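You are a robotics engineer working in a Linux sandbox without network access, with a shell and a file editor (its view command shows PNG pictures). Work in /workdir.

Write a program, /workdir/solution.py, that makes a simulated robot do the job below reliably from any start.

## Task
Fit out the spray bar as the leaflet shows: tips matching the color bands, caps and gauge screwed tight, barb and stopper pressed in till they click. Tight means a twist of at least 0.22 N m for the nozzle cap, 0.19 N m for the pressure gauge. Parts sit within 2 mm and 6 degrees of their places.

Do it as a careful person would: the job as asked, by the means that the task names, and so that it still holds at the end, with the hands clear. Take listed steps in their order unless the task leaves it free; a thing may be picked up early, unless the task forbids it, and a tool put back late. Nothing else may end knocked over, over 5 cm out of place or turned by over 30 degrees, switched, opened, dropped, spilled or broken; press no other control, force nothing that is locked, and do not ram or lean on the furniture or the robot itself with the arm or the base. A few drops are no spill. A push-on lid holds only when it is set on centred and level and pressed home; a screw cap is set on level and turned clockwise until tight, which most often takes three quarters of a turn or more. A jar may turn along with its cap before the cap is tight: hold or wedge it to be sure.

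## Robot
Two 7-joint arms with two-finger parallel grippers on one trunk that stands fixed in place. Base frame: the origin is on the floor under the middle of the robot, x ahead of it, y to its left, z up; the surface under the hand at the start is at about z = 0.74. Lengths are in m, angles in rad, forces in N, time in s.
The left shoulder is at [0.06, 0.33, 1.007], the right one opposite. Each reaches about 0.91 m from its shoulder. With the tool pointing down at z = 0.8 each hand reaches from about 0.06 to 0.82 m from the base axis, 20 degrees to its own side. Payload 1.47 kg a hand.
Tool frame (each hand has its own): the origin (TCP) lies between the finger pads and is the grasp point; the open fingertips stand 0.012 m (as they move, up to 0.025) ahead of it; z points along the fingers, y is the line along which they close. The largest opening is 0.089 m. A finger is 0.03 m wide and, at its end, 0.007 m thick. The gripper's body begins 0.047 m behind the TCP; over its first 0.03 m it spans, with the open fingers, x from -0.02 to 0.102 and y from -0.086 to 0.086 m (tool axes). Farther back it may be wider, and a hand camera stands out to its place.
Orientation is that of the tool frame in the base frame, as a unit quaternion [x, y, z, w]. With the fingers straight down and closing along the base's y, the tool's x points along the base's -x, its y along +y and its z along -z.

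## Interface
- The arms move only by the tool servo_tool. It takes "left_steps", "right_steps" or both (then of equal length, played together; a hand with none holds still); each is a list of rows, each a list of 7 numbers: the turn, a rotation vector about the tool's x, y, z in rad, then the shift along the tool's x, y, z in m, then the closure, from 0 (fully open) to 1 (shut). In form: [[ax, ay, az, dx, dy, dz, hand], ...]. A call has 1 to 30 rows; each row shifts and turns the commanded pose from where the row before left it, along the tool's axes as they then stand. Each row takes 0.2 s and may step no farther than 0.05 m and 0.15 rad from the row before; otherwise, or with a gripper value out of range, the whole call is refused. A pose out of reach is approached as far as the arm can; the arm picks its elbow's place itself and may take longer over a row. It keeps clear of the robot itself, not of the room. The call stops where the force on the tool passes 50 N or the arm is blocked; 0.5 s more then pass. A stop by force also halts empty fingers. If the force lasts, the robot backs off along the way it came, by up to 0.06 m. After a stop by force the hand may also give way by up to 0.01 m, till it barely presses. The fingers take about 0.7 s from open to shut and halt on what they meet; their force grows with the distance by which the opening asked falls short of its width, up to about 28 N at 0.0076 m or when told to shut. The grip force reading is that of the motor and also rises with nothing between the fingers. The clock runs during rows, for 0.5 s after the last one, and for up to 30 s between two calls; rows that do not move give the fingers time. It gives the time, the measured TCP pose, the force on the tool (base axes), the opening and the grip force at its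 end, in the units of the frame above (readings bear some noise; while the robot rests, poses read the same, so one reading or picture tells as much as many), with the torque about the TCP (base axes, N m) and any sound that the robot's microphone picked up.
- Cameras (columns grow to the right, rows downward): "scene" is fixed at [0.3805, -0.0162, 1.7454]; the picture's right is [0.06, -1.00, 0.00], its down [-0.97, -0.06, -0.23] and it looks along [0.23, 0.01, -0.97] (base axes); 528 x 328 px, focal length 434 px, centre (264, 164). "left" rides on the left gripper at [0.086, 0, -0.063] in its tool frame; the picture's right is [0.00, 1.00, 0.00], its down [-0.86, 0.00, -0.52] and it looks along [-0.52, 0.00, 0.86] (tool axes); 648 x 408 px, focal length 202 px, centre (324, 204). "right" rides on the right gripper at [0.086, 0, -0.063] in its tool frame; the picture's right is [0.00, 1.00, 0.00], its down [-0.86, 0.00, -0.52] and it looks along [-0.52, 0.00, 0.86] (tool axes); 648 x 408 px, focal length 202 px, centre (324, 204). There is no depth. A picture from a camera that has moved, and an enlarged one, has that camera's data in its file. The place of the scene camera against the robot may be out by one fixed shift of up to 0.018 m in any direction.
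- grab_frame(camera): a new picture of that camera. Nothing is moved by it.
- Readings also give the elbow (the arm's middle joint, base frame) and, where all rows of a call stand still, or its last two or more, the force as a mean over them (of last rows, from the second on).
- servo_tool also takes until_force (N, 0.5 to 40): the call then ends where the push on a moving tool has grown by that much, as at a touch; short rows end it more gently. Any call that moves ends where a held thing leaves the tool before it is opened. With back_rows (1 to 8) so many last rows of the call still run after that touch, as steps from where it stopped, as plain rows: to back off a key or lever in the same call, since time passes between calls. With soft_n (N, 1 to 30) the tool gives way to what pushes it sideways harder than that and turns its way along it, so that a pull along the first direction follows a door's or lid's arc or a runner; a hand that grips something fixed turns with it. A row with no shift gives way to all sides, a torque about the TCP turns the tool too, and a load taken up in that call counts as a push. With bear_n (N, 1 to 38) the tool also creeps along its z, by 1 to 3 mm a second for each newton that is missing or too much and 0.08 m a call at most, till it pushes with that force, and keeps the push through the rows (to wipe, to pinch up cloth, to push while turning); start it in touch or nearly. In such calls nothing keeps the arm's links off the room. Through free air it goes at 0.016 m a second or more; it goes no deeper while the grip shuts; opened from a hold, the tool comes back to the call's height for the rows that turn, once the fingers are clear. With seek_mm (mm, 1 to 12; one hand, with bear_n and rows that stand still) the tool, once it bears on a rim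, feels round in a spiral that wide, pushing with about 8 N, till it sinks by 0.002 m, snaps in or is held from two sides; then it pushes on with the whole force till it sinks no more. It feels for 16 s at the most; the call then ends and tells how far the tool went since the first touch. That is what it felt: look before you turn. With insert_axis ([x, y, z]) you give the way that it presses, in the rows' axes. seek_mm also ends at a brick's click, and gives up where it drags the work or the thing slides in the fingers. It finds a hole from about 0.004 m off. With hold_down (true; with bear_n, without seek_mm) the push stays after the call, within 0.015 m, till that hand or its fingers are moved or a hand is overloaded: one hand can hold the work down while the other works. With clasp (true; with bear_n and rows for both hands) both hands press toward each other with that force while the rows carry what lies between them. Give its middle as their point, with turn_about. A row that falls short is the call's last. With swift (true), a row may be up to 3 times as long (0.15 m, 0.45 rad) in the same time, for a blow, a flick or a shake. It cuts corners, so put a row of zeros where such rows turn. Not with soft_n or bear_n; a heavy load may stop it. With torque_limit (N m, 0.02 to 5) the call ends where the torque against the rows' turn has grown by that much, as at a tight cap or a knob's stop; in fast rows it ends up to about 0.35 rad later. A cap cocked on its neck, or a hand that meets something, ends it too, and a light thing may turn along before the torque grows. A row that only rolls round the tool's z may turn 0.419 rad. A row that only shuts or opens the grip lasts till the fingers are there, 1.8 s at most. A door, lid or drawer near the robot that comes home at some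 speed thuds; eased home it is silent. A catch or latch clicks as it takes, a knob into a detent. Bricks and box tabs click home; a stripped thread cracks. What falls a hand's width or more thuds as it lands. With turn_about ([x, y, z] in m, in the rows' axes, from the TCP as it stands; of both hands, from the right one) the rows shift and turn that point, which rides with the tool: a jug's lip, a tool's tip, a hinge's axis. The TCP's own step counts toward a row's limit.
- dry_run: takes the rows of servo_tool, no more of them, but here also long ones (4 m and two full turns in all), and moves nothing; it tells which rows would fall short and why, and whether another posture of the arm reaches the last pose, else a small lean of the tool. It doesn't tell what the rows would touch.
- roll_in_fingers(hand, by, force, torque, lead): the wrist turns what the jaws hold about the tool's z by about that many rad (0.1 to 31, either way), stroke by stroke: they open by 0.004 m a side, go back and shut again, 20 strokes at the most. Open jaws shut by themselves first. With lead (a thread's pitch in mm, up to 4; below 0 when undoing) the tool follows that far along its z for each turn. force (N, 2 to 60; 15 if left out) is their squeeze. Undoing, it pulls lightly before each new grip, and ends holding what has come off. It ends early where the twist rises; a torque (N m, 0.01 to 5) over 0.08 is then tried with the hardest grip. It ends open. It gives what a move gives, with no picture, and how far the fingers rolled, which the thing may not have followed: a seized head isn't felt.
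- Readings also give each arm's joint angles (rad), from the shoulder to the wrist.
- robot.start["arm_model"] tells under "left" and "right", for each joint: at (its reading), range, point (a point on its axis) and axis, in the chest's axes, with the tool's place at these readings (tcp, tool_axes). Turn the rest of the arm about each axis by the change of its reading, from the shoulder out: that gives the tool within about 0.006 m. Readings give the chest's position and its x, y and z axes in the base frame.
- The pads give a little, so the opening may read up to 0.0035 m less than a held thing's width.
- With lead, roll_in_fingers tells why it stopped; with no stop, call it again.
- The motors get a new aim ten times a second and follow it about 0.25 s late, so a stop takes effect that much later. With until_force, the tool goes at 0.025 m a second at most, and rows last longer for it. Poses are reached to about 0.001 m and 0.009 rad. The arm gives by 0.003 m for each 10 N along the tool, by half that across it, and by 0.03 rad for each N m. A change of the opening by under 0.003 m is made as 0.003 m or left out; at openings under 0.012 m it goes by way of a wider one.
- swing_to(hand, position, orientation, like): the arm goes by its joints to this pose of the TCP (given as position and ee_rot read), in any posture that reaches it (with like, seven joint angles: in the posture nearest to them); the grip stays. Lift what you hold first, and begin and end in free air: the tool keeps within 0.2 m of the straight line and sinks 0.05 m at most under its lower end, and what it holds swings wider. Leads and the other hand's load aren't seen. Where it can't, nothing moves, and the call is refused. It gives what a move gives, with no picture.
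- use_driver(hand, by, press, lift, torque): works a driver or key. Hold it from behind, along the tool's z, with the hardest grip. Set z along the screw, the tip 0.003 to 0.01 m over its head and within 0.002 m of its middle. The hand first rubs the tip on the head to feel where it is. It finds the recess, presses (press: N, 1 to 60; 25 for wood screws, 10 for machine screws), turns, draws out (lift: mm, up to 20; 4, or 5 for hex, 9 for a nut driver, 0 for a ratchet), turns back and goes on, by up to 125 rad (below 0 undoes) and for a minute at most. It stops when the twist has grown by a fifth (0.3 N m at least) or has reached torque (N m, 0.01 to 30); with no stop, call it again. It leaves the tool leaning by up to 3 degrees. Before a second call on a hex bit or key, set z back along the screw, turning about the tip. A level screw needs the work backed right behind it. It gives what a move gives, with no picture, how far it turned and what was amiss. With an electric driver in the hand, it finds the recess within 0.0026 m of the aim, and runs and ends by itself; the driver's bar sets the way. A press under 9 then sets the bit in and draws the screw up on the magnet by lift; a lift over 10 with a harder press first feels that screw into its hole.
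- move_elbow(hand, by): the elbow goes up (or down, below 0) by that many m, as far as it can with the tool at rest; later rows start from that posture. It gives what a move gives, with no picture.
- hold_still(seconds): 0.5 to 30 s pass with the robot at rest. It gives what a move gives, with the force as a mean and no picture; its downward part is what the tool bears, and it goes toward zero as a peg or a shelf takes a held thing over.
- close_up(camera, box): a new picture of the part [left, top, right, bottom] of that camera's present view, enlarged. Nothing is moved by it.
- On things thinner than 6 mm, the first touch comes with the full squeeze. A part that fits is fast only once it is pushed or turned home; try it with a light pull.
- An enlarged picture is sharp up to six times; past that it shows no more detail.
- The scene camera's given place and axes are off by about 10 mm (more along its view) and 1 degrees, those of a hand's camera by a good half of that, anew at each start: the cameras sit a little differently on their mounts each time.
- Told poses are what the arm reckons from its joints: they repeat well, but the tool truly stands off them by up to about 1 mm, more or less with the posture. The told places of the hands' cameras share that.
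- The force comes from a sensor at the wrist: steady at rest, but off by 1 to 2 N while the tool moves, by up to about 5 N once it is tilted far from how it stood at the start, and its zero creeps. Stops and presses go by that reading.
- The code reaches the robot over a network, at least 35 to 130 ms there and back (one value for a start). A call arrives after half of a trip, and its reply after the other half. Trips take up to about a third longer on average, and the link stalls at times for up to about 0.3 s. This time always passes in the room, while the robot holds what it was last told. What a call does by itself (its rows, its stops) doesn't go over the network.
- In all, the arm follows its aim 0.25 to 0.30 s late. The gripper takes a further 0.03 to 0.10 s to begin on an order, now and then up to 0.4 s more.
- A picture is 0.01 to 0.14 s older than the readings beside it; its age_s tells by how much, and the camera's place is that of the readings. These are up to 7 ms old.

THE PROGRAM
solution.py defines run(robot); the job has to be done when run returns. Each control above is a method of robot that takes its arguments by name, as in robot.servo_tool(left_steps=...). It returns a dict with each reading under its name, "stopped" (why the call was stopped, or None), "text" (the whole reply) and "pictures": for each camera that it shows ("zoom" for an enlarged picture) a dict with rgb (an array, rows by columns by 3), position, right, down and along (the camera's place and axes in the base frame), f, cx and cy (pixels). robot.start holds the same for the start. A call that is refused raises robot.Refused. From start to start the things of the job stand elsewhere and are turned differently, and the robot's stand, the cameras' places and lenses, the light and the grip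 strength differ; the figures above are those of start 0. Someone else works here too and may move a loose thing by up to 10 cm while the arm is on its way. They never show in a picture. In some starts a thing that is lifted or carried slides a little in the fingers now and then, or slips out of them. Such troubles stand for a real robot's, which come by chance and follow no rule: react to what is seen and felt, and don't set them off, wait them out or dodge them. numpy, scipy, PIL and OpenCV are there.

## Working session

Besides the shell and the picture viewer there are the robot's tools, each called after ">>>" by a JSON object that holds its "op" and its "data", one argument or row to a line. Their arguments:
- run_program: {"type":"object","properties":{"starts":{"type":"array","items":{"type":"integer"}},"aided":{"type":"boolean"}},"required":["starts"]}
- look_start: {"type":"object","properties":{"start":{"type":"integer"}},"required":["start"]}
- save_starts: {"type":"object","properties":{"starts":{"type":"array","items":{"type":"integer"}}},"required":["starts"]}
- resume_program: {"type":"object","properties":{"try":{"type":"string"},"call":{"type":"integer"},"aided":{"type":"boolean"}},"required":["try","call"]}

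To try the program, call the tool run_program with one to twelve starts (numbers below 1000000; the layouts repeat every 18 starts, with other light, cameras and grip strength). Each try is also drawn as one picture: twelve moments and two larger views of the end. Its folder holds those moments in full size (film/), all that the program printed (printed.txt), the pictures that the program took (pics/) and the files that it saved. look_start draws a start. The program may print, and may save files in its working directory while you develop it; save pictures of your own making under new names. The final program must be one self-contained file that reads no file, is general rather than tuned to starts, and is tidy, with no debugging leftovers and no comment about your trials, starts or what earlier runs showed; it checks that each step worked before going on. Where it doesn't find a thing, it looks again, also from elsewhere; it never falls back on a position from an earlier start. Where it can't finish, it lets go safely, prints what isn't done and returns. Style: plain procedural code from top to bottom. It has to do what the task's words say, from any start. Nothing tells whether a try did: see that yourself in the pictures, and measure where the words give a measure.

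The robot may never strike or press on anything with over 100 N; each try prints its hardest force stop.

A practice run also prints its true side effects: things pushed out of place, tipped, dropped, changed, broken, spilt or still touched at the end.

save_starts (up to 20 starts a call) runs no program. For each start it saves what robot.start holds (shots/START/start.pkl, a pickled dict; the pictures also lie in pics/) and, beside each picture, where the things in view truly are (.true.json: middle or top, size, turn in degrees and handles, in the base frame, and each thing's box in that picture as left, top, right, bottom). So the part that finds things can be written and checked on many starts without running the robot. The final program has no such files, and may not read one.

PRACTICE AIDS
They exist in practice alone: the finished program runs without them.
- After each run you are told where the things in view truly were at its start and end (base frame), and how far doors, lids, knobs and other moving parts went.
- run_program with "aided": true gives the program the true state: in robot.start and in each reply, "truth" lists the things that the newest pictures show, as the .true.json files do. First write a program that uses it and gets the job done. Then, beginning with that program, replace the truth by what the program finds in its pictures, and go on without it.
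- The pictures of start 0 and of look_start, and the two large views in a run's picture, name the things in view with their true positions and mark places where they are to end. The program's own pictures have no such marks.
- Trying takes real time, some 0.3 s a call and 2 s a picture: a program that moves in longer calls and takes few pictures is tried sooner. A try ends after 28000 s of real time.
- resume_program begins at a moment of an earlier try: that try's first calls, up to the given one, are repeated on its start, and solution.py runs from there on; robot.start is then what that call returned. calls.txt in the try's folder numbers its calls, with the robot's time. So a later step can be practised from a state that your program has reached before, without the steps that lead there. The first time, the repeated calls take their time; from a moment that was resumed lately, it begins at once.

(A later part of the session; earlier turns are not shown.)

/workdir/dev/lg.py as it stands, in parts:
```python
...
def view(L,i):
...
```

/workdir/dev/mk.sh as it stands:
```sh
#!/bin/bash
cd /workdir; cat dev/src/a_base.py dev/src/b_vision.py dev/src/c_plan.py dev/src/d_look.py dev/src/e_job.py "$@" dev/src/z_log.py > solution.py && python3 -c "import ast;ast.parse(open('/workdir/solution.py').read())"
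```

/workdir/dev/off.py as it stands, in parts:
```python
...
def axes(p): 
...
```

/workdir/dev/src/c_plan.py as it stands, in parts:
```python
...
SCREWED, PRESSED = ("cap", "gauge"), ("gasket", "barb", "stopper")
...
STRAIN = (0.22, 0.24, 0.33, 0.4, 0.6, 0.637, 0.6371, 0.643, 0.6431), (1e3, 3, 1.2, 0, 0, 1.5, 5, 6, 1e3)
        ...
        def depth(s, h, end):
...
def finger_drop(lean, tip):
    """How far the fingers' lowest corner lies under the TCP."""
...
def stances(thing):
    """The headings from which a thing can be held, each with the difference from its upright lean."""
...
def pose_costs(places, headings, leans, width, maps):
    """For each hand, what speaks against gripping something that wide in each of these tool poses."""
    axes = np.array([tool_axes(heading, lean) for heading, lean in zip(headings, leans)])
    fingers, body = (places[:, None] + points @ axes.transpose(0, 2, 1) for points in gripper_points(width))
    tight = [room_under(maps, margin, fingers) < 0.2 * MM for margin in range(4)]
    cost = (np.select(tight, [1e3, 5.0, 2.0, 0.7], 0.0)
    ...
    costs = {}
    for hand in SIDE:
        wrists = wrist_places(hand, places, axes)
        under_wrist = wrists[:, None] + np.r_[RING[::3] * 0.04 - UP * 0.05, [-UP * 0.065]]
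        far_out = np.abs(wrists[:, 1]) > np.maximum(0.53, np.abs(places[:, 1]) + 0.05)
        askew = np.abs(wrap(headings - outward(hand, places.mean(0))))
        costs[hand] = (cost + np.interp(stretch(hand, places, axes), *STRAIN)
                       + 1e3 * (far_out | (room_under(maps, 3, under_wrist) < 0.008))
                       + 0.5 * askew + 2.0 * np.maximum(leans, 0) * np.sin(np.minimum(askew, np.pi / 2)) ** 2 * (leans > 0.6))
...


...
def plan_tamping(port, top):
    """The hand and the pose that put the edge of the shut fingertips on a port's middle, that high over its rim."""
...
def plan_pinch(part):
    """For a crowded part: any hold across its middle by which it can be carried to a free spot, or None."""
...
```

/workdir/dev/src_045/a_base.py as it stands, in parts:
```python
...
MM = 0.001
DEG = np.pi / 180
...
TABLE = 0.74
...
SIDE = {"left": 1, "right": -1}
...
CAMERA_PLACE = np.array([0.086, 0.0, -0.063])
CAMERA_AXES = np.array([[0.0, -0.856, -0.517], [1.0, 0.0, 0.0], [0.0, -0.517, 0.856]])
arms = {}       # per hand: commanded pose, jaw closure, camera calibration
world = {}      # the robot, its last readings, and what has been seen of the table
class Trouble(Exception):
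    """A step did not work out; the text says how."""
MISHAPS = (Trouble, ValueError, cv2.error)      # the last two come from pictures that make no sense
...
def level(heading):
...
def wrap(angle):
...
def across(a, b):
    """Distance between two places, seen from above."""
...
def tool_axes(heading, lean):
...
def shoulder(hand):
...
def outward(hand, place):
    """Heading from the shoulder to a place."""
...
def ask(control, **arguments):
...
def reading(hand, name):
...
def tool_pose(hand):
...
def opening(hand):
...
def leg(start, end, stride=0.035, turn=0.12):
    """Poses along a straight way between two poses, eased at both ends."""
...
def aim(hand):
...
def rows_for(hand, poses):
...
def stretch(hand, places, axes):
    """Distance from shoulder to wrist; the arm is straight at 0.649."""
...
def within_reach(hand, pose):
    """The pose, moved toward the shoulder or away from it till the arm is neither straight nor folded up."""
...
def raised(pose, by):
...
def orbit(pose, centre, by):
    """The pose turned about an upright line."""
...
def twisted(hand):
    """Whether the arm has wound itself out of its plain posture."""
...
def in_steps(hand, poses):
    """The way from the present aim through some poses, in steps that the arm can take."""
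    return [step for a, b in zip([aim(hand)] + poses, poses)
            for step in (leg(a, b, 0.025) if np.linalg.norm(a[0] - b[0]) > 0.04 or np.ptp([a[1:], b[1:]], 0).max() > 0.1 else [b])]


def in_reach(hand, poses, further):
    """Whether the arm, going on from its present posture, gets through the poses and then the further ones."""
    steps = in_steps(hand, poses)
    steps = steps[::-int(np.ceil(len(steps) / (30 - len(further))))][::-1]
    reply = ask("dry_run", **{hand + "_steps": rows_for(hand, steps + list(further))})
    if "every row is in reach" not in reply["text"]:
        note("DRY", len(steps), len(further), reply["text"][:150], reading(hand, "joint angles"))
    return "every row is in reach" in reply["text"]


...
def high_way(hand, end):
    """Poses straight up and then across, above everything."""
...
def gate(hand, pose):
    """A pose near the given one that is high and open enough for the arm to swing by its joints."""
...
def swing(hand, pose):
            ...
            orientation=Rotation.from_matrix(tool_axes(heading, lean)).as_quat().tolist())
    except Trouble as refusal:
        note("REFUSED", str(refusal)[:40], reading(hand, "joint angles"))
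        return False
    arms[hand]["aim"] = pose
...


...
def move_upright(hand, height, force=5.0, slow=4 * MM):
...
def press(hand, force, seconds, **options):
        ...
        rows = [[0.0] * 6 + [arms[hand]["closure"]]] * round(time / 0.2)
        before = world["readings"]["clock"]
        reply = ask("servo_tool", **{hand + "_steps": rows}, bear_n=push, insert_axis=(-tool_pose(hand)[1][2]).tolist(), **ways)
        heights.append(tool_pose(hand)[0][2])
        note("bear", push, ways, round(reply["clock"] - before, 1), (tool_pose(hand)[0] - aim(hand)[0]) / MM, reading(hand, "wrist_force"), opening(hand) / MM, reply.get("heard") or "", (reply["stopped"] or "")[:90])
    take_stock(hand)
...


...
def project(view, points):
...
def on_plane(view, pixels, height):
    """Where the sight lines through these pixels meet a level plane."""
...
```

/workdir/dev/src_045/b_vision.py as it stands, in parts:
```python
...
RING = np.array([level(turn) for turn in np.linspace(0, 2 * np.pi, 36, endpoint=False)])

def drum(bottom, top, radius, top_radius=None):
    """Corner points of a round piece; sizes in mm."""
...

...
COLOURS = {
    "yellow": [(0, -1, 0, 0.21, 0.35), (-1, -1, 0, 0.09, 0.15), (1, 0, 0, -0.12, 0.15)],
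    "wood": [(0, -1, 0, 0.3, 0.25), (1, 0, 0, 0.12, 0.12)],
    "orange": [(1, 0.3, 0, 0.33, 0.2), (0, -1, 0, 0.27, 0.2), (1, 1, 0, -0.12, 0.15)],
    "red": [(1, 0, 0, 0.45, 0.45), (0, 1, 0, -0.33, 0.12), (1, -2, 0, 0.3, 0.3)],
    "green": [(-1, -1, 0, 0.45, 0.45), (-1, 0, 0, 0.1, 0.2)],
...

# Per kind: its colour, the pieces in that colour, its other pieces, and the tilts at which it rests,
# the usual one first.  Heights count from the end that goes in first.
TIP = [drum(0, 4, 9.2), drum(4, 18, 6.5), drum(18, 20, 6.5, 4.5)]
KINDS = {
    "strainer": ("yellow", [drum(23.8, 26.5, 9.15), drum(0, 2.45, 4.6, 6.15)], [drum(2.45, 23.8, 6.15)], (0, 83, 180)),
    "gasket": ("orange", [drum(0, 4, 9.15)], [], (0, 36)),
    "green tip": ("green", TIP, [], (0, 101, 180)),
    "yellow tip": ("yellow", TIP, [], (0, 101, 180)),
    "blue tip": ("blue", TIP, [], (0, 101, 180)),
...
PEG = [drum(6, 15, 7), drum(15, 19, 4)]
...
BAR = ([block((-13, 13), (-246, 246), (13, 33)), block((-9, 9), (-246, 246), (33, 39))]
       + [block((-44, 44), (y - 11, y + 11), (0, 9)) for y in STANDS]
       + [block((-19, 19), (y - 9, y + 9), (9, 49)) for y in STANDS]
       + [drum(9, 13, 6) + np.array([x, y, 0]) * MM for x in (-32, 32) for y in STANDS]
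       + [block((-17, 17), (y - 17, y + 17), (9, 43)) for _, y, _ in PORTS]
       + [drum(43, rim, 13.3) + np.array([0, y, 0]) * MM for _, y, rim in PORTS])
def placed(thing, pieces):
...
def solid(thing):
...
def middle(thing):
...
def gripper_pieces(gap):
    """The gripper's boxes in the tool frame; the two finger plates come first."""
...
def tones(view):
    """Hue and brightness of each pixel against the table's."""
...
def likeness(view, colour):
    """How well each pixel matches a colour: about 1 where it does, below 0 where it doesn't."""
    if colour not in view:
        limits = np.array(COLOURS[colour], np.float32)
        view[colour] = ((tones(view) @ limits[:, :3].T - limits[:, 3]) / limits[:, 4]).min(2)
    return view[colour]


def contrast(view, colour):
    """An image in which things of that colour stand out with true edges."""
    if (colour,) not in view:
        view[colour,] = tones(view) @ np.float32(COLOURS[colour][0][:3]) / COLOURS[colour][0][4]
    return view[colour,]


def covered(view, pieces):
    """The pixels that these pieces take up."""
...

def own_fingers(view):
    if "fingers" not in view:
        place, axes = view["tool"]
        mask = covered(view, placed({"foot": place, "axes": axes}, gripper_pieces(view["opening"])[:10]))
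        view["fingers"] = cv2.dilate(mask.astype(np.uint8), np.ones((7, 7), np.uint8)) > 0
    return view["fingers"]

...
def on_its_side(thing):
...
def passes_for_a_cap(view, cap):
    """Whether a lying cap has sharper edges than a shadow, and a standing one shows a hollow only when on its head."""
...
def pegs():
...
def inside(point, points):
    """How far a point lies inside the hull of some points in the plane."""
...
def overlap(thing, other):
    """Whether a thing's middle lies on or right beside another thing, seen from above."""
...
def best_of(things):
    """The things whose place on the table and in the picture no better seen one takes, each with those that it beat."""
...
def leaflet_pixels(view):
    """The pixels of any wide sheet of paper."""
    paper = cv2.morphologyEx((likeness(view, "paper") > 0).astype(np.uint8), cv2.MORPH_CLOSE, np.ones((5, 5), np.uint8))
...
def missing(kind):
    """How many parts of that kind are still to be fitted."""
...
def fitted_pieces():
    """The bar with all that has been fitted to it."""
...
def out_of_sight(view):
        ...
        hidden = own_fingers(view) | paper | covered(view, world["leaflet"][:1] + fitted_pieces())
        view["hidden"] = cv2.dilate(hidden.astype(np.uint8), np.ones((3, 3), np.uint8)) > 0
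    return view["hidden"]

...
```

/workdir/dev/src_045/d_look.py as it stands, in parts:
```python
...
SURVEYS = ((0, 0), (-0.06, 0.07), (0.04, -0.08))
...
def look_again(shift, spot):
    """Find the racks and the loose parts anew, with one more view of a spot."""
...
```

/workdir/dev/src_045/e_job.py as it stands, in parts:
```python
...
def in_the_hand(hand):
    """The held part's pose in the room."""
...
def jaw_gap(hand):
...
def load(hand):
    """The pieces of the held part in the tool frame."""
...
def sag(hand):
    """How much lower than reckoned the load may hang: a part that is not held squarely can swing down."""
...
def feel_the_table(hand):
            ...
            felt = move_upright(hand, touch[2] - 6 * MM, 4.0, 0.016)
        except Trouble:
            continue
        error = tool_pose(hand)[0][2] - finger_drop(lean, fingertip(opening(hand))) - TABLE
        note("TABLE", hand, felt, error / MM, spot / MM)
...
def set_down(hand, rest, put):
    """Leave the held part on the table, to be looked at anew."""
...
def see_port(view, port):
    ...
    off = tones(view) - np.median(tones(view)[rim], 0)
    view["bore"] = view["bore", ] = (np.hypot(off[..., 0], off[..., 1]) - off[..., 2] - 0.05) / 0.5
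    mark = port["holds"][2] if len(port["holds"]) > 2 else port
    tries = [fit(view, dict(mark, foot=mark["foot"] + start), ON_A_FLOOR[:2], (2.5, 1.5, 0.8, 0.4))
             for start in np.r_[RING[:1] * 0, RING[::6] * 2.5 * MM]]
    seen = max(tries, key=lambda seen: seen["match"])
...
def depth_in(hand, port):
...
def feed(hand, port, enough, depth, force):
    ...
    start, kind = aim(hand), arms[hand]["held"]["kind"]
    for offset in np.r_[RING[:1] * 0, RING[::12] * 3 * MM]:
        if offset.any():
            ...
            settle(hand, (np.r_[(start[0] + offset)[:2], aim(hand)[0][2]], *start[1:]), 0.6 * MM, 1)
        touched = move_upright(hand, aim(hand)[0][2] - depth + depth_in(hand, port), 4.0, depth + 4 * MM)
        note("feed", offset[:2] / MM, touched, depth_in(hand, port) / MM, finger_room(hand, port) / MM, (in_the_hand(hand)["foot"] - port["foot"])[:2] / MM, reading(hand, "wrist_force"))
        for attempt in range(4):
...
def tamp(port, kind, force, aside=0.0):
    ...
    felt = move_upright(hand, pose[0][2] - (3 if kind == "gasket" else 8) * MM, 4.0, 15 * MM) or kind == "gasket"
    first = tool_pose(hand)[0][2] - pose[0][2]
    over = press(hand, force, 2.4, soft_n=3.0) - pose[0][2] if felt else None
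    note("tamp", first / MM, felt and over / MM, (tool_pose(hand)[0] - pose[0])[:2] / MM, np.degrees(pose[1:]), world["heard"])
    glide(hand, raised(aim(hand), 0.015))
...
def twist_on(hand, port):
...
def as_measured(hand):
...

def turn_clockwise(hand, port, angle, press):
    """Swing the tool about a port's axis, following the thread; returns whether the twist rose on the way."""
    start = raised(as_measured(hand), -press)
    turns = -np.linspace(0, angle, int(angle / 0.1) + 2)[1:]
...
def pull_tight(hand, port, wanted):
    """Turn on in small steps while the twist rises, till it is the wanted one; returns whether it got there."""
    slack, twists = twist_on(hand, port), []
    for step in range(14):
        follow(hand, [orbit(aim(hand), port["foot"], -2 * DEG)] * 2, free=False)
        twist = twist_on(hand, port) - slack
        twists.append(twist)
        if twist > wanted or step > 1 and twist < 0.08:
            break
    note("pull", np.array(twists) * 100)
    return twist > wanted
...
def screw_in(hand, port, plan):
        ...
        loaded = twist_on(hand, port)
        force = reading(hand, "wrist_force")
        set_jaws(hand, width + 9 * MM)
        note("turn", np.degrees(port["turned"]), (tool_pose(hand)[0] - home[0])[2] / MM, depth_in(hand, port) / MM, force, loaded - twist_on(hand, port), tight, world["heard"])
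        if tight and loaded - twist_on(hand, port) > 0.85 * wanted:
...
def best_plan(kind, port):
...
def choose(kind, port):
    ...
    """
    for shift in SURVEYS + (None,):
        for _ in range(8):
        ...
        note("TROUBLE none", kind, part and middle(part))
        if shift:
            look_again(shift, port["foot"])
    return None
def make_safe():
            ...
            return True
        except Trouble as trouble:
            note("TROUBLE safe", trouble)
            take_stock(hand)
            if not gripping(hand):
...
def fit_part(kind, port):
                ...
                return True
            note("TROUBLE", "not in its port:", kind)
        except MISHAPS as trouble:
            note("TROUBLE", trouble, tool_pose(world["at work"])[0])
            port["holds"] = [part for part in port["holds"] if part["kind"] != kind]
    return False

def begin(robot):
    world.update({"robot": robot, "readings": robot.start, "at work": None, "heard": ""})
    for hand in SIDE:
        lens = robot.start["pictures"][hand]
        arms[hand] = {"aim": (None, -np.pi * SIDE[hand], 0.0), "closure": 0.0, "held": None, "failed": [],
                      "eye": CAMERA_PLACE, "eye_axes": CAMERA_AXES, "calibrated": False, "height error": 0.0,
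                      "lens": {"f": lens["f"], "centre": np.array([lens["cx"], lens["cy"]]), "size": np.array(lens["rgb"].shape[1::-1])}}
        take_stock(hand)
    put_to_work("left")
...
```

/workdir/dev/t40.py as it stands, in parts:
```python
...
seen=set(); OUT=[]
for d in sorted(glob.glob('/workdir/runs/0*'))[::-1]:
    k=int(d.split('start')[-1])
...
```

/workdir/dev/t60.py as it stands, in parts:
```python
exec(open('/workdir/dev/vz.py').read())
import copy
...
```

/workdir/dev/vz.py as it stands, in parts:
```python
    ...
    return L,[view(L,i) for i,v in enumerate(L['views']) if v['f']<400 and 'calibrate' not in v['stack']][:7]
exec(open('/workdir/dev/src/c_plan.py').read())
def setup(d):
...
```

```bash
cd /workdir; grep -l "crack" runs/0{36,39,44,45}_*/notes.txt; python3 - <<'E'
exec(open('/workdir/dev/sub.py').read())
sub('a_base.py','''    if "every row is in reach" not in reply["text"]:
        note("DRY", len(steps), len(further), reply["text"][:150], reading(hand, "joint angles"))
''','''    note("DRY", len(steps), len(further), reply["text"][:150], reading(hand, "joint angles")) if "every row is in reach" not in reply["text"] else None
''')
sub('a_base.py','''    except Trouble as refusal:
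        note("REFUSED", str(refusal)[:40], reading(hand, "joint angles"))
''','''    except Trouble:
        note("REFUSED", reading(hand, "joint angles"))
''')
sub('a_base.py','''        before = world["readings"]["clock"]
        reply = ask("servo_tool", **{hand + "_steps": rows}, bear_n=push, insert_axis=(-tool_pose(hand)[1][2]).tolist(), **ways)
''','''        down = -tool_pose(hand)[1][2]
        ask("servo_tool", **{hand + "_steps": rows}, bear_n=push, insert_axis=down.tolist(), **ways)
''')
sub('a_base.py','''round(reply["clock"] - before, 1), (tool_pose(hand)[0] - aim(hand)[0]) / MM, reading(hand, "wrist_force"), opening(hand) / MM, reply.get("heard") or "", (reply["stopped"] or "")[:90])''','''(tool_pose(hand)[0] - aim(hand)[0]) / MM, reading(hand, "wrist_force"), opening(hand) / MM, world["readings"].get("heard") or "", (world["readings"]["stopped"] or "")[:90])''')
sub('e_job.py','''        touched = move_upright(hand, aim(hand)[0][2] - depth + depth_in(hand, port), 4.0, depth + 4 * MM)
        note("feed", offset[:2] / MM, touched, ''','''        move_upright(hand, aim(hand)[0][2] - depth + depth_in(hand, port), 4.0, depth + 4 * MM)
        note("feed", offset[:2] / MM, ''')
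sub('e_job.py','''    first = tool_pose(hand)[0][2] - pose[0][2]
''','')
sub('e_job.py','''note("tamp", first / MM, felt''','''note("tamp", felt''')
sub('e_job.py','''    slack, twists = twist_on(hand, port), []
''','''    slack = twist_on(hand, port)
''')
sub('e_job.py','''        twists.append(twist)
''','')
sub('e_job.py','''note("pull", np.array(twists) * 100)''','''note("pull", step, twist)''')
sub('e_job.py','''        force = reading(hand, "wrist_force")
''','')
sub('e_job.py','''depth_in(hand, port) / MM, force, loaded''','''depth_in(hand, port) / MM, loaded''')
sub('e_job.py','''        except Trouble as trouble:
            note("TROUBLE safe", trouble)
''','''        except Trouble:
            note("TROUBLE safe")
''')
sub('e_job.py','''            note("TROUBLE", "not in its port:", kind)
        except MISHAPS as trouble:
            note("TROUBLE", trouble, tool_pose(world["at work"])[0])
''','''            raise Trouble("it is not seen in its port")
        except MISHAPS as trouble:
            print("The %s is not fitted yet: %s." % (kind, trouble))
            note("TROUBLE ", trouble, tool_pose(world["at work"])[0])
''')
E
cat > dev/fin.py <<'E'
import ast,re,sys
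src=''.join(open('/workdir/dev/src/%s.py'%f).read() for f in ('a_base','b_vision','c_plan','d_look','e_job'))
out=''.join(l for l in src.splitlines(True) if not re.match(r'\s*(note|checkpoint)\(',l))
ast.parse(out); assert 'note(' not in out and 'checkpoint' not in out
open(sys.argv[1] if len(sys.argv)>1 else '/workdir/solution.py','w').write(out)
print(len(out.splitlines()),'lines;',sum(len(l)>120 for l in out.splitlines()),'over 120')
E
python3 dev/fin.py /tmp/fin.py; python3 -m pyflakes /tmp/fin.py; python3 -m black --version; python3 -m pycodestyle --version; python3 -m yapf --version;  awk 'length>120 {print NR": "$0}' /tmp/fin.py
```

```text
2063 lines; 46 over 120
210:             for step in (leg(a, b, 0.025) if np.linalg.norm(a[0] - b[0]) > 0.04 or np.ptp([a[1:], b[1:]], 0).max() > 0.1 else [b])]
242:     x, y, _ = shoulder(hand) + level(outward(hand, place)) * (np.clip(across(place, shoulder(hand)), 0.42, 0.54) + farther)
243:     return within_reach(hand, (np.array([x, np.clip(y, -0.38, 0.38), max(1.0 - farther / 3, place[2])]), heading, max(0, lean)))
279:         if attempt or twisted(hand) or across(aim(hand)[0], end[0]) > 0.2 or not in_reach(hand, high_way(hand, end), further):
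518:     "gauge": ("white", [drum(43, 44.5, 24.3), drum(21.5, 22, 24)], [drum(22.5, 44, 24.9), drum(12, 22.5, 7.9), drum(0, 12, 5.8)], (0, 90, 50, 180)),
519:     "barb": ("white", [drum(0.4, 34, 7.9), drum(14, 26, 13)] + [drum(low, low + 8, 9.2, 7.6) for low in (34, 42, 50)], [], (97, 0)),
520:     "stopper": ("purple", [drum(0, 12.5, 5.9), drum(12.5, 26.5, 11.8), drum(26.5, 28, 11.8, 10.3)], [], (90, 65, 0, 180)),
781:         groups = [[(tilt * DEG, heading + 2 * np.pi * turn / turns, floor) for turn in range(turns if tilt % 180 else 1)]
807:     cv2.drawContours(filled, cv2.findContours(mask.astype(np.uint8), cv2.RETR_EXTERNAL, cv2.CHAIN_APPROX_SIMPLE)[0], -1, 1, -1)
831:             tries = [thing for thing in tries if thing["match"] > 0.3 and (kind != "cap" or passes_for_a_cap(view, thing))]
856:         better = [other for other in kept if overlap(thing, other) or inside(pixel, project(view, np.concatenate(solid(other)))) > 0]
866: GRID = np.stack(np.meshgrid(np.arange(0.3, 1.0, 0.002), np.arange(-0.62, 0.62, 0.002), [0.0], indexing="ij"), -1)[:, :, 0]
881:         if cv2.contourArea(ground[:, :2].astype(np.float32)) > 0.006 and ground[:, 0].mean() > 0.75 > 1.3 * abs(ground[:, 1].mean()):
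907:             top, holes = (np.median(tones(view)[covered(view, placed(rack, pieces)), 2]) for pieces in (KINDS[rack["kind"]][1], spots))
909:             racks.append(rack if rack["kind"] == "fitting rack" else dict(rack, kind="strainer rack" if holed else "peg rack"))
911:     return [rack for number, rack in enumerate(racks) if rack["kind"] not in [other["kind"] for other in racks[:number]]]
948:         score = cv2.filter2D(red.astype(np.float32), -1, (1.5 * feet - 0.5 * around) / feet.sum(), borderType=cv2.BORDER_CONSTANT)
988:     return placed(world["bar"], BAR) + [piece for port in world["ports"] for part in port["holds"] for piece in solid(part)]
1010:         wood = cv2.dilate(covered(view, [solid(rack)[0] for rack in world["racks"]]).astype(np.uint8), np.ones((5, 5), np.uint8)) > 0
1060:             x, z = (s - ahead) * np.cos(lean) + (h - high) * np.sin(lean), (s - ahead) * np.sin(lean) - (h - high) * np.cos(lean)
1067:             held = np.clip(depth(0, np.linspace(bottom, top, 7)[1:-1], end) / min(3 * MM, 0.3 * (top - bottom) + 1e-9), 0, 1).mean(1)
1072:         foot = np.column_stack([-ahead * np.cos(lean) - high * np.sin(lean), 0 * lean, high * np.cos(lean) - ahead * np.sin(lean)])
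1087:     points = np.stack(np.meshgrid(*[np.linspace(a, b, int((b - a) / spacing) + 2) for a, b in zip(low, high)]), -1).reshape(-1, 3)
1105:     pieces += [piece for peg in pegs() if without is None or across(peg["foot"], without["foot"]) > 3 * MM for piece in placed(peg, PEG)]
1107:               if without is None or "holds" not in without or across(piece.mean(0), without["foot"]) > 0.01 or piece[:, 2].max() < TABLE + 0.05]
1165:                        + 0.5 * askew + 2.0 * np.maximum(leans, 0) * np.sin(np.minimum(askew, np.pi / 2)) ** 2 * (leans > 0.6))
1176:     places = thing["foot"] - np.array([tool_axes(heading, lean) for heading, lean in zip(headings, leans)]) @ grip["foot"]
1182:     return [next(step for step in range(1, 8) if step == 7 or costs[(best + way * step) % len(costs)] > 5) - 1 for way in (1, -1)]
1194:         base = base + np.abs(grips["lean"] - 32 * DEG) / (20 * DEG) + (grips["lowest"] - least) / 0.02 * (kind not in ("strainer", "gasket"))
1203:         alike = (grip["lean"], round(grip["ahead"] / (0.004 if grip["cover"] > 0.6 else 0.002)), round(grip["lowest"] / 0.003))
1276:         costs[hand] += (leans - 30 * DEG) / (20 * DEG) + (hand != world["at work"]) + 0.6 * np.abs(wrap(headings - aim(world["at work"])[1]))
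1294:         places = pinched - np.array([tool_axes(heading, lean) @ (x, 0, tip - z) for lean, x, z in zip(leans, sideways, back)])
1308:     turn = np.clip(wrap(2 * (outward(best["hand"], spot) - stances(part)[0][0])) / 2, -1.2, 1.2) * (len(stances(part)[0]) == 2)
1333:     return min(SIDE, key=lambda hand: abs(across(spot, shoulder(hand)) - 0.56) + 2 * max(0, -SIDE[hand] * spot[1] - 0.17)
1398:         if all(cap["kind"] == "cap" and on_its_side(cap) for cap in (new, part)) and new["axes"][:, 2] @ part["axes"][:, 2] < 0:
1463:     return [(place + front * more, heading, lean) for (place, heading, lean), more in zip(poses, np.maximum(0, least - out))]
1484:     eye, near = place + axes @ CAMERA_PLACE, place + np.concatenate(gripper_pieces(jaw_gap(hand))[:2] + load(hand)) @ axes.T
1530:     corner, size = pick[0][2] - finger_drop(pick[2], grip["tip"]), np.ptp(np.concatenate(solid(part))[:, :2], axis=0).max()
1614:     if not sag(hand) and rest["axes"][2, 2] > 0.99 and rest["kind"] in ("strainer", "gauge", "barb", "stopper") and put[2] > -15 * DEG:
1617:     move_upright(hand, aim(hand)[0][2] - (np.concatenate(solid(in_the_hand(hand)))[:, 2].min() - TABLE) - 6 * MM, 3.0, 12 * MM)
1679:     """Lower the held part into the port; where it stops short of deep enough, press and then feel round for the way in."""
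1882:     parts = sorted((part for part in world["parts"] if part["kind"] == kind), key=lambda part: -part["agreed"])[:missing(kind)]
1883:     parts.sort(key=lambda part: (middle(part) - port["foot"]) @ (port["foot"] - world["ports"][6]["foot"]), reverse=True)
1902:     """Where too many parts of another kind are seen, take the likeliest for one of this kind; returns whether there is one."""
1949:             set_down(hand, dict(part, foot=part["foot"] + move), orbit((aim(hand)[0] + move, *aim(hand)[1:]), np.r_[spot, 0], turn))
2025:                       "lens": {"f": lens["f"], "centre": np.array([lens["cx"], lens["cy"]]), "size": np.array(lens["rgb"].shape[1::-1])}}
python3.13: No module named pyflakes
python3.13: No module named black
python3.13: No module named pycodestyle
python3.13: No module named yapf
```

```bash
cd /workdir; rm -rf dev/src_pre && cp -r dev/src dev/src_pre; python3 - <<'E'
exec(open('/workdir/dev/sub.py').read())
A,B,C,D,J='a_base.py','b_vision.py','c_plan.py','d_look.py','e_job.py'
sub(A,'''    return [step for a, b in zip([aim(hand)] + poses, poses)
            for step in (leg(a, b, 0.025) if np.linalg.norm(a[0] - b[0]) > 0.04 or np.ptp([a[1:], b[1:]], 0).max() > 0.1 else [b])]
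''','''    way = []
    for a, b in zip([aim(hand)] + poses, poses):
        too_far = np.linalg.norm(a[0] - b[0]) > 0.04 or np.ptp([a[1:], b[1:]], 0).max() > 0.1
        way += leg(a, b, 0.025) if too_far else [b]
    return way
''')
sub(A,'''    steps = in_steps(hand, poses)
    steps = steps[::-int(np.ceil(len(steps) / (30 - len(further))))][::-1]
    reply = ask("dry_run", **{hand + "_steps": rows_for(hand, steps + list(further))})
    note("DRY", len(steps),''','''    way = in_steps(hand, poses)
    every = int(np.ceil(len(way) / (30 - len(further))))
    reply = ask("dry_run", **{hand + "_steps": rows_for(hand, way[::-every][::-1] + list(further))})
    note("DRY", len(way),''')
sub(A,'''    x, y, _ = shoulder(hand) + level(outward(hand, place)) * (np.clip(across(place, shoulder(hand)), 0.42, 0.54) + farther)
    return within_reach(hand, (np.array([x, np.clip(y, -0.38, 0.38), max(1.0 - farther / 3, place[2])]), heading, max(0, lean)))
''','''    distance = np.clip(across(place, shoulder(hand)), 0.42, 0.54) + farther
    x, y, _ = shoulder(hand) + level(outward(hand, place)) * distance
    high = np.array([x, np.clip(y, -0.38, 0.38), max(1.0 - farther / 3, place[2])])
    return within_reach(hand, (high, heading, max(0, lean)))
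''')
sub(A,'''        if attempt or twisted(hand) or across(aim(hand)[0], end[0]) > 0.2 or not in_reach(hand, high_way(hand, end), further):
''','''        far = across(aim(hand)[0], end[0]) > 0.2
        if attempt or twisted(hand) or far or not in_reach(hand, high_way(hand, end), further):
''')
sub(B,'''    "gauge": ("white", [drum(43, 44.5, 24.3), drum(21.5, 22, 24)], [drum(22.5, 44, 24.9), drum(12, 22.5, 7.9), drum(0, 12, 5.8)], (0, 90, 50, 180)),
    "barb": ("white", [drum(0.4, 34, 7.9), drum(14, 26, 13)] + [drum(low, low + 8, 9.2, 7.6) for low in (34, 42, 50)], [], (97, 0)),
    "stopper": ("purple", [drum(0, 12.5, 5.9), drum(12.5, 26.5, 11.8), drum(26.5, 28, 11.8, 10.3)], [], (90, 65, 0, 180)),
''','''    "gauge": ("white", GAUGE_FACES, GAUGE_BODY, (0, 90, 50, 180)),
    "barb": ("white", BARB, [], (97, 0)),
    "stopper": ("purple", STOPPER, [], (90, 65, 0, 180)),
''')
sub(B,'''# Per kind: its colour, the pieces in that colour, its other pieces, and the tilts at which it rests,
# the usual one first.  Heights count from the end that goes in first.
TIP = [drum(0, 4, 9.2), drum(4, 18, 6.5), drum(18, 20, 6.5, 4.5)]
KINDS''','''# The heights of a part's pieces count from its foot, the end that goes in first.
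TIP = [drum(0, 4, 9.2), drum(4, 18, 6.5), drum(18, 20, 6.5, 4.5)]
GAUGE_FACES = [drum(43, 44.5, 24.3), drum(21.5, 22, 24)]
GAUGE_BODY = [drum(22.5, 44, 24.9), drum(12, 22.5, 7.9), drum(0, 12, 5.8)]
BARB = [drum(0.4, 34, 7.9), drum(14, 26, 13)] + [drum(low, low + 8, 9.2, 7.6) for low in (34, 42, 50)]
STOPPER = [drum(0, 12.5, 5.9), drum(12.5, 26.5, 11.8), drum(26.5, 28, 11.8, 10.3)]

# Per kind: its colour, the pieces in that colour, its other pieces, and the tilts at which it rests,
# the usual one first.
KINDS''')
sub(B,'''        groups = [[(tilt * DEG, heading + 2 * np.pi * turn / turns, floor) for turn in range(turns if tilt % 180 else 1)]
                  for tilt in KINDS[kind][3]]
''','''        headings = [heading + 2 * np.pi * turn / turns for turn in range(turns)]
        groups = [[(tilt * DEG, way, floor) for way in (headings if tilt % 180 else [heading])]
                  for tilt in KINDS[kind][3]]
''')
sub(B,'''    cv2.drawContours(filled, cv2.findContours(mask.astype(np.uint8), cv2.RETR_EXTERNAL, cv2.CHAIN_APPROX_SIMPLE)[0], -1, 1, -1)
''','''    contours = cv2.findContours(mask.astype(np.uint8), cv2.RETR_EXTERNAL, cv2.CHAIN_APPROX_SIMPLE)[0]
    cv2.drawContours(filled, contours, -1, 1, -1)
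''')
sub(B,'''            tries = [thing for thing in tries if thing["match"] > 0.3 and (kind != "cap" or passes_for_a_cap(view, thing))]
''','''            tries = [thing for thing in tries
                     if thing["match"] > 0.3 and (kind != "cap" or passes_for_a_cap(view, thing))]
''')
sub(B,'''        better = [other for other in kept if overlap(thing, other) or inside(pixel, project(view, np.concatenate(solid(other)))) > 0]
''','''        better = [other for other in kept
                  if overlap(thing, other) or inside(pixel, project(view, np.concatenate(solid(other)))) > 0]
''')
sub(B,'''GRID = np.stack(np.meshgrid(np.arange(0.3, 1.0, 0.002), np.arange(-0.62, 0.62, 0.002), [0.0], indexing="ij"), -1)[:, :, 0]
''','''GRID = np.stack(np.meshgrid(np.arange(0.3, 1.0, 0.002), np.arange(-0.62, 0.62, 0.002), [0.0], indexing="ij"),
                -1)[:, :, 0]
''')
sub(B,'''        if cv2.contourArea(ground[:, :2].astype(np.float32)) > 0.006 and ground[:, 0].mean() > 0.75 > 1.3 * abs(ground[:, 1].mean()):
''','''        x, y, _ = ground.mean(0)
        if cv2.contourArea(ground[:, :2].astype(np.float32)) > 0.006 and x > 0.75 > 1.3 * abs(y):
''')
sub(B,'''"""The pixels of any wide sheet of paper."""''','''"""The pixels of any wide sheet of paper at the back of the table."""''')
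sub(B,'''            top, holes = (np.median(tones(view)[covered(view, placed(rack, pieces)), 2]) for pieces in (KINDS[rack["kind"]][1], spots))
            holed = holes < top - 0.55
            racks.append(rack if rack["kind"] == "fitting rack" else dict(rack, kind="strainer rack" if holed else "peg rack"))
    racks = best_of(racks)
    return [rack for number, rack in enumerate(racks) if rack["kind"] not in [other["kind"] for other in racks[:number]]]
''','''            top, holes = (np.median(tones(view)[covered(view, placed(rack, pieces)), 2])
                          for pieces in (KINDS[rack["kind"]][1], spots))
            if rack["kind"] != "fitting rack":
                rack["kind"] = "strainer rack" if holes < top - 0.55 else "peg rack"
            racks.append(rack)
    best = {}
    for rack in best_of(racks):
        best.setdefault(rack["kind"], rack)
    return list(best.values())
''')
sub(B,'''        score = cv2.filter2D(red.astype(np.float32), -1, (1.5 * feet - 0.5 * around) / feet.sum(), borderType=cv2.BORDER_CONSTANT)
''','''        pattern = (1.5 * feet - 0.5 * around) / feet.sum()
        score = cv2.filter2D(red.astype(np.float32), -1, pattern, borderType=cv2.BORDER_CONSTANT)
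''')
sub(B,'''    return placed(world["bar"], BAR) + [piece for port in world["ports"] for part in port["holds"] for piece in solid(part)]
''','''    parts = [part for port in world["ports"] for part in port["holds"]]
    return placed(world["bar"], BAR) + [piece for part in parts for piece in solid(part)]
''')
sub(B,'''        wood = cv2.dilate(covered(view, [solid(rack)[0] for rack in world["racks"]]).astype(np.uint8), np.ones((5, 5), np.uint8)) > 0
        wood &= tones(view)[..., 1] < -0.25
''','''        wood = grown(covered(view, [solid(rack)[0] for rack in world["racks"]]), 5) & (tones(view)[..., 1] < -0.25)
''')
sub(B,'''        view["hidden"] = cv2.dilate(hidden.astype(np.uint8), np.ones((3, 3), np.uint8)) > 0
''','''        view["hidden"] = grown(hidden, 3)
''')
sub(B,'''        view["fingers"] = cv2.dilate(mask.astype(np.uint8), np.ones((7, 7), np.uint8)) > 0
''','''        view["fingers"] = grown(mask, 7)
''')
sub(B,'''def own_fingers(view):
''','''def grown(mask, size):
    return cv2.dilate(mask.astype(np.uint8), np.ones((size, size), np.uint8)) > 0


def own_fingers(view):
''')
sub(B,'''    if colour not in view:
        limits = np.array(COLOURS[colour], np.float32)
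        view[colour] = ((tones(view) @ limits[:, :3].T - limits[:, 3]) / limits[:, 4]).min(2)
    return view[colour]
''','''    if ("likeness", colour) not in view:
        limits = np.array(COLOURS[colour], np.float32)
        view["likeness", colour] = ((tones(view) @ limits[:, :3].T - limits[:, 3]) / limits[:, 4]).min(2)
    return view["likeness", colour]
''')
sub(B,'''    if (colour,) not in view:
        view[colour,] = tones(view) @ np.float32(COLOURS[colour][0][:3]) / COLOURS[colour][0][4]
    return view[colour,]
''','''    if ("contrast", colour) not in view:
        view["contrast", colour] = tones(view) @ np.float32(COLOURS[colour][0][:3]) / COLOURS[colour][0][4]
    return view["contrast", colour]
''')
sub(B,'''def drum(bottom''','''def middle_and_ring(count, radius):
    """Level offsets to try: none first, then that many round a circle."""
    return np.r_[np.zeros((1, 3)), RING[::len(RING) // count] * radius]


def drum(bottom''')
sub(J,'''    view["bore"] = view["bore", ] = (np.hypot(off[..., 0], off[..., 1]) - off[..., 2] - 0.05) / 0.5
''','''    bore = (np.hypot(off[..., 0], off[..., 1]) - off[..., 2] - 0.05) / 0.5
    view["likeness", "bore"] = view["contrast", "bore"] = bore
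''')
sub(J,'np.r_[RING[:1] * 0, RING[::6] * 2.5 * MM]','middle_and_ring(6, 2.5 * MM)')
sub(J,'np.r_[RING[:1] * 0, RING[::12] * 3 * MM]','middle_and_ring(3, 3 * MM)')
sub(C,'''            x, z = (s - ahead) * np.cos(lean) + (h - high) * np.sin(lean), (s - ahead) * np.sin(lean) - (h - high) * np.cos(lean)
''','''            """For each grip, how far within the pads' edge a point of the part lies."""
            x = (s - ahead) * np.cos(lean) + (h - high) * np.sin(lean)
            z = (s - ahead) * np.sin(lean) - (h - high) * np.cos(lean)
''')
sub(C,'''            held = np.clip(depth(0, np.linspace(bottom, top, 7)[1:-1], end) / min(3 * MM, 0.3 * (top - bottom) + 1e-9), 0, 1).mean(1)
''','''            enough = min(3 * MM, 0.3 * (top - bottom) + 1e-9)
            held = np.clip(depth(0, np.linspace(bottom, top, 7)[1:-1], end) / enough, 0, 1).mean(1)
''')
sub(C,'''        foot = np.column_stack([-ahead * np.cos(lean) - high * np.sin(lean), 0 * lean, high * np.cos(lean) - ahead * np.sin(lean)])
''','''        foot = np.column_stack([-ahead * np.cos(lean) - high * np.sin(lean), np.zeros(len(lean)),
                                high * np.cos(lean) - ahead * np.sin(lean)])
''')
sub(C,'''    points = np.stack(np.meshgrid(*[np.linspace(a, b, int((b - a) / spacing) + 2) for a, b in zip(low, high)]), -1).reshape(-1, 3)
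''','''    marks = [np.linspace(a, b, int((b - a) / spacing) + 2) for a, b in zip(low, high)]
    points = np.stack(np.meshgrid(*marks), -1).reshape(-1, 3)
''')
sub(C,'''    pieces += [piece for peg in pegs() if without is None or across(peg["foot"], without["foot"]) > 3 * MM for piece in placed(peg, PEG)]
    fitted = [piece for piece in fitted_pieces()
              if without is None or "holds" not in without or across(piece.mean(0), without["foot"]) > 0.01 or piece[:, 2].max() < TABLE + 0.05]
    return''','''    for peg in pegs():
        if without is None or across(peg["foot"], without["foot"]) > 3 * MM:
            pieces += placed(peg, PEG)
    fitted = fitted_pieces()
    if without is not None and "holds" in without:
        fitted = [piece for piece in fitted
                  if across(piece.mean(0), without["foot"]) > 0.01 or piece[:, 2].max() < TABLE + 0.05]
    return''')
sub(C,'''        costs[hand] = (cost + np.interp(stretch(hand, places, axes), *STRAIN)
''','''        leaning_aside = np.maximum(leans, 0) * np.sin(np.minimum(askew, np.pi / 2)) ** 2 * (leans > 0.6)
        costs[hand] = (cost + np.interp(stretch(hand, places, axes), *STRAIN)
''')
sub(C,'''+ 0.5 * askew + 2.0 * np.maximum(leans, 0) * np.sin(np.minimum(askew, np.pi / 2)) ** 2 * (leans > 0.6))''','''+ 0.5 * askew + 2.0 * leaning_aside)''')
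sub(C,'''    places = thing["foot"] - np.array([tool_axes(heading, lean) for heading, lean in zip(headings, leans)]) @ grip["foot"]
''','''    axes = np.array([tool_axes(heading, lean) for heading, lean in zip(headings, leans)])
    places = thing["foot"] - axes @ grip["foot"]
''')
sub(C,'''    return [next(step for step in range(1, 8) if step == 7 or costs[(best + way * step) % len(costs)] > 5) - 1 for way in (1, -1)]
''','''    return [next((step for step in range(6) if costs[(best + way * (step + 1)) % len(costs)] > 5), 6)
            for way in (1, -1)]
''')
sub(C,'''        base = base + np.abs(grips["lean"] - 32 * DEG) / (20 * DEG) + (grips["lowest"] - least) / 0.02 * (kind not in ("strainer", "gasket"))
        base = base + np.maximum(0, least + 0.003 - grips["lowest"]) / 0.003 * (kind == "strainer")
        base = base + np.maximum(0, grips["lean"] - 45 * DEG) / (6 * DEG) * (kind in SCREWED)
    else:
        base = base + np.abs(''','''        base += np.abs(grips["lean"] - 32 * DEG) / (20 * DEG)
        if kind == "strainer":
            base += np.maximum(0, least + 0.003 - grips["lowest"]) / 0.003
        elif kind != "gasket":
            base += (grips["lowest"] - least) / 0.02
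        if kind in SCREWED:
            base += np.maximum(0, grips["lean"] - 45 * DEG) / (6 * DEG)
    else:
        base += np.abs(''')
sub(C,'''        alike = (grip["lean"], round(grip["ahead"] / (0.004 if grip["cover"] > 0.6 else 0.002)), round(grip["lowest"] / 0.003))
''','''        spacing = 0.004 if grip["cover"] > 0.6 else 0.002
        alike = (grip["lean"], round(grip["ahead"] / spacing), round(grip["lowest"] / 0.003))
''')
sub(C,'''    for hand in SIDE:
        costs[hand] += (leans - 30 * DEG) / (20 * DEG) + (hand != world["at work"]) + 0.6 * np.abs(wrap(headings - aim(world["at work"])[1]))
''','''    turns = np.abs(wrap(headings - aim(world["at work"])[1]))
    for hand in SIDE:
        costs[hand] += (leans - 30 * DEG) / (20 * DEG) + (hand != world["at work"]) + 0.6 * turns
''')
sub(C,'''        places = pinched - np.array([tool_axes(heading, lean) @ (x, 0, tip - z) for lean, x, z in zip(leans, sideways, back)])
''','''        places = pinched - np.array([tool_axes(heading, lean) @ (x, 0, tip - z)
                                     for lean, x, z in zip(leans, sideways, back)])
''')
sub(C,'''    turn = np.clip(wrap(2 * (outward(best["hand"], spot) - stances(part)[0][0])) / 2, -1.2, 1.2) * (len(stances(part)[0]) == 2)
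''','''    ways = stances(part)[0]
    turn = np.clip(wrap(2 * (outward(best["hand"], spot) - ways[0])) / 2, -1.2, 1.2) if len(ways) == 2 else 0.0
''')
sub(D,'''    return min(SIDE, key=lambda hand: abs(across(spot, shoulder(hand)) - 0.56) + 2 * max(0, -SIDE[hand] * spot[1] - 0.17)
               - 0.16 * (hand == wish))
''','''    return min(SIDE, key=lambda hand: abs(across(spot, shoulder(hand)) - 0.56)
               + 2 * max(0, -SIDE[hand] * spot[1] - 0.17) - 0.16 * (hand == wish))
''')
sub(D,'''        if all(cap["kind"] == "cap" and on_its_side(cap) for cap in (new, part)) and new["axes"][:, 2] @ part["axes"][:, 2] < 0:
''','''        lying_caps = all(cap["kind"] == "cap" and on_its_side(cap) for cap in (new, part))
        if lying_caps and new["axes"][:, 2] @ part["axes"][:, 2] < 0:
''')
sub(J,'''    return [(place + front * more, heading, lean) for (place, heading, lean), more in zip(poses, np.maximum(0, least - out))]
''','''    return [(pose[0] + front * more, *pose[1:]) for pose, more in zip(poses, np.maximum(0, least - out))]
''')
sub(J,'''    eye, near = place + axes @ CAMERA_PLACE, place + np.concatenate(gripper_pieces(jaw_gap(hand))[:2] + load(hand)) @ axes.T
''','''    eye = place + axes @ CAMERA_PLACE
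    near = place + np.concatenate(gripper_pieces(jaw_gap(hand))[:2] + load(hand)) @ axes.T
''')
sub(J,'''    corner, size = pick[0][2] - finger_drop(pick[2], grip["tip"]), np.ptp(np.concatenate(solid(part))[:, :2], axis=0).max()
''','''    corner = pick[0][2] - finger_drop(pick[2], grip["tip"])
    size = np.ptp(np.concatenate(solid(part))[:, :2], axis=0).max()
''')
sub(J,'''    if not sag(hand) and rest["axes"][2, 2] > 0.99 and rest["kind"] in ("strainer", "gauge", "barb", "stopper") and put[2] > -15 * DEG:
''','''    topples_easily = rest["axes"][2, 2] > 0.99 and rest["kind"] in ("strainer", "gauge", "barb", "stopper")
    if topples_easily and not sag(hand) and put[2] > -15 * DEG:
''')
sub(J,'''    move_upright(hand, aim(hand)[0][2] - (np.concatenate(solid(in_the_hand(hand)))[:, 2].min() - TABLE) - 6 * MM, 3.0, 12 * MM)
''','''    room = np.concatenate(solid(in_the_hand(hand)))[:, 2].min() - TABLE
    move_upright(hand, aim(hand)[0][2] - room - 6 * MM, 3.0, 12 * MM)
''')
sub(J,'''"""Lower the held part into the port; where it stops short of deep enough, press and then feel round for the way in."""''','''"""Lower the held part into the port; where it stops short, press and then feel round for the way in."""''')
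sub(J,'''    parts = sorted((part for part in world["parts"] if part["kind"] == kind), key=lambda part: -part["agreed"])[:missing(kind)]
    parts.sort(key=lambda part: (middle(part) - port["foot"]) @ (port["foot"] - world["ports"][6]["foot"]), reverse=True)
''','''    parts = [part for part in world["parts"] if part["kind"] == kind]
    parts = sorted(parts, key=lambda part: -part["agreed"])[:missing(kind)]
    toward_inlet = port["foot"] - world["ports"][-1]["foot"]
    parts.sort(key=lambda part: (middle(part) - port["foot"]) @ toward_inlet, reverse=True)
''')
sub(J,'''"""Where too many parts of another kind are seen, take the likeliest for one of this kind; returns whether there is one."""''','''"""Where too many of another kind are seen, take the likeliest for one of this kind; returns whether one was."""''')
sub(J,'''            set_down(hand, dict(part, foot=part["foot"] + move), orbit((aim(hand)[0] + move, *aim(hand)[1:]), np.r_[spot, 0], turn))
''','''            put = orbit((aim(hand)[0] + move, *aim(hand)[1:]), np.r_[spot, 0], turn)
            set_down(hand, dict(part, foot=part["foot"] + move), put)
''')
sub(J,'''        lens = robot.start["pictures"][hand]
        arms[hand] = {"aim": (None, -np.pi * SIDE[hand], 0.0), "closure": 0.0, "held": None, "failed": [],
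                      "eye": CAMERA_PLACE, "eye_axes": CAMERA_AXES, "calibrated": False, "height error": 0.0,
                      "lens": {"f": lens["f"], "centre": np.array([lens["cx"], lens["cy"]]), "size": np.array(lens["rgb"].shape[1::-1])}}
''','''        picture = robot.start["pictures"][hand]
        lens = {"f": picture["f"], "centre": np.array([picture["cx"], picture["cy"]]),
                "size": np.array(picture["rgb"].shape[1::-1])}
        arms[hand] = {"aim": (None, -np.pi * SIDE[hand], 0.0), "closure": 0.0, "held": None, "failed": [],
                      "lens": lens, "eye": CAMERA_PLACE, "eye_axes": CAMERA_AXES, "calibrated": False,
                      "height error": 0.0}
''')
sub(J,'''def begin(robot):
''','''def begin(robot):
    """Calibrate the cameras, take in the table and feel its height."""
''')
sub(J,'''def turn_clockwise(hand, port, angle, press):''','''def turn_clockwise(hand, port, angle, dip):''')
sub(J,'''raised(as_measured(hand), -press)''','''raised(as_measured(hand), -dip)''')
sub(J,'''    for shift in SURVEYS + (None,):''','''    for offset in SURVEYS + (None,):''')
sub(J,'''        if shift:
            look_again(shift, port["foot"])''','''        if offset:
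            look_again(offset, port["foot"])''')
import re
p='/workdir/dev/src/d_look.py'; s=open(p).read(); s=re.sub(r'\bshift\b','offset',s); open(p,'w').write(s)
E
python3 dev/fin.py /tmp/fin.py; awk 'length>120 {print NR": "$0}' /tmp/fin.py; grep -n "offset" dev/src/d_look.py
```

```text
2127 lines; 0 over 120
26:def look_down(hand, spot, height, heading, zoom, offset=(0, 0)):
29:    eye = np.r_[spot[:2] + offset, TABLE + height]
30:    leans = np.array([14, 22, 30, 7, 0]) * DEG + 0.6 * np.arctan(max(0, -level(heading)[:2] @ offset) / height)
37:def survey(offset):
42:        own = [look_down(hand, np.array(spot), 0.38, 0.0, 1.7, offset) for spot in spots[hand]]
50:    for offset in SURVEYS:
51:        views = survey(offset)
54:            front = look_down(world["at work"], stands[0], 0.3, 0.0, 1.7, (-0.2, offset[1]))
67:def look_again(offset, spot):
70:    views = [look_down(hand, spot, 0.27, outward(hand, spot), 1.7, offset)] + survey(offset)
83:    views = [look_down(hand, spot, 0.25, outward(hand, spot), 2.3, offset) for offset in (aside, (0, 0))]
```

```bash
cd /workdir; cat > /tmp/eq.py <<'E'
import sys; which=sys.argv[1]
s=open('/workdir/dev/vz.py').read().replace('dev/src/','dev/%s/'%which); exec(s)
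note=lambda *a:None
exec(open('/workdir/dev/%s/d_look.py'%which).read()); exec(open('/workdir/dev/%s/e_job.py'%which).read())
for d in ('045_start112','045_start114','044_start108'):
    L,vs=setup('/workdir/runs/'+d)
    for h in SIDE: arms[h]['failed']=[]
    print([(r['kind'],np.round(r['foot'],5).tolist()) for r in world['racks']])
    for p in world['parts']: print(p['kind'],np.round(p['foot'],5),round(p['agreed'],4))
    for kind,port in steps()[::2]:
        part,plan=best_plan(kind,port); print(kind,part and np.round(part['foot'],4),short(plan) if 'hand' in plan else plan, plan.get('cost'))
        print(plan_tamping(port,0.01))
    p=plan_pinch([q for q in world['parts'] if q['kind']=='barb'][0]); print(p and (p['cost'],p['put']))
    p=plan_pinch([q for q in world['parts'] if q['kind']=='cap'][0]); print(p and (p['cost'],p['put']))
    print(gate('left',(np.array([.7,.1,.8]),0.3,0.9)))
    for i,v in enumerate(L['views']):
        if v['stack'][1]=='present' and i<60: 
            vv=view(L,i); c=on_plane(vv,np.array([324,204.]),0.82); port=min(world['ports'],key=lambda p:across(p['foot'],c)); see_port(vv,port); print(np.round(port['foot'],6))
E
python3 /tmp/eq.py src > /tmp/e1.txt 2>&1 & python3 /tmp/eq.py src_pre > /tmp/e2.txt 2>&1; wait; wc -l /tmp/e1.txt; diff /tmp/e1.txt /tmp/e2.txt && echo SAME; tail -3 /tmp/e1.txt
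cat > dev/lint.py <<'E'
import ast,builtins,sys,symtable
src=open(sys.argv[1]).read(); tree=ast.parse(src); top=symtable.symtable(src,'f','exec')
glob={s.get_name() for s in top.get_symbols() if s.is_assigned() or s.is_imported() or s.is_namespace()}
used={n.id for n in ast.walk(tree) if isinstance(n,ast.Name) and isinstance(n.ctx,ast.Load)}
print('unused globals',sorted(g for g in glob if g not in used))
def walk(t):
    for s in t.get_symbols():
        if s.is_global() and s.is_referenced() and s.get_name() not in glob and not hasattr(builtins,s.get_name()): print('UNDEFINED',t.get_name(),s.get_name())
    for c in t.get_children(): walk(c)
walk(top)
for f in [n for n in ast.walk(tree) if isinstance(n,ast.FunctionDef)]:
    st={n.id for n in ast.walk(f) if isinstance(n,ast.Name) and isinstance(n.ctx,ast.Store)}|{a.arg for a in f.args.args}
    ld={n.id for n in ast.walk(f) if isinstance(n,ast.Name) and isinstance(n.ctx,ast.Load)}
    if st-ld-{'_'}: print('unused local',f.name,st-ld-{'_'})
    if st&glob: print('shadows',f.name,st&glob)
E
python3 dev/lint.py /tmp/fin.py
```

```text
8 /tmp/e1.txt
SAME
  File "<string>", line 14, in survey_views
  File "<string>", line 33, in load
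KeyError: '/workdir/runs/045_start112'
unused globals ['_', 'run']
shadows tool_axes {'x'}
shadows fingertip {'opening'}
shadows take_stock {'y', 'x'}
shadows leg {'turn'}
shadows rows_for {'turn'}
shadows follow {'turn'}
shadows off_pose {'turn'}
shadows gate {'_', 'x', 'y'}
shadows swing_toward {'y', 'x', 'turn'}
shadows creep {'_'}
shadows view_of {'middle'}
shadows finger_outline {'x'}
shadows block {'y', 'x'}
shadows outline_of {'rim'}
shadows fit {'turn'}
shadows ways_to_rest {'turn'}
shadows leaflet_pixels {'y', 'x', '_'}
shadows find_leaflet {'rim'}
shadows band_colours {'_'}
shadows fit_bar {'y', 'x', 'rim'}
shadows find_stands {'_', 'x', 'y', 'turn'}
shadows find_ports {'turn', 'rim'}
shadows grips_for {'x'}
shadows skin {'low'}
shadows free_spots {'_'}
shadows plan_tamping {'turn'}
shadows plan_pinch {'turn', 'x'}
shadows skim {'_'}
shadows come_down {'low'}
shadows grasp {'turn'}
shadows see_held {'_'}
shadows let_go {'_'}
shadows see_port {'rim'}
shadows turn_clockwise {'turn'}
shadows pull_tight {'twist'}
shadows regrip {'turn'}
shadows unscrew {'turn'}
shadows best_plan {'_'}
shadows choose {'_'}
shadows make_safe {'turn'}
shadows bring {'_'}
shadows withdraw {'_'}
shadows depth {'x'}
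```

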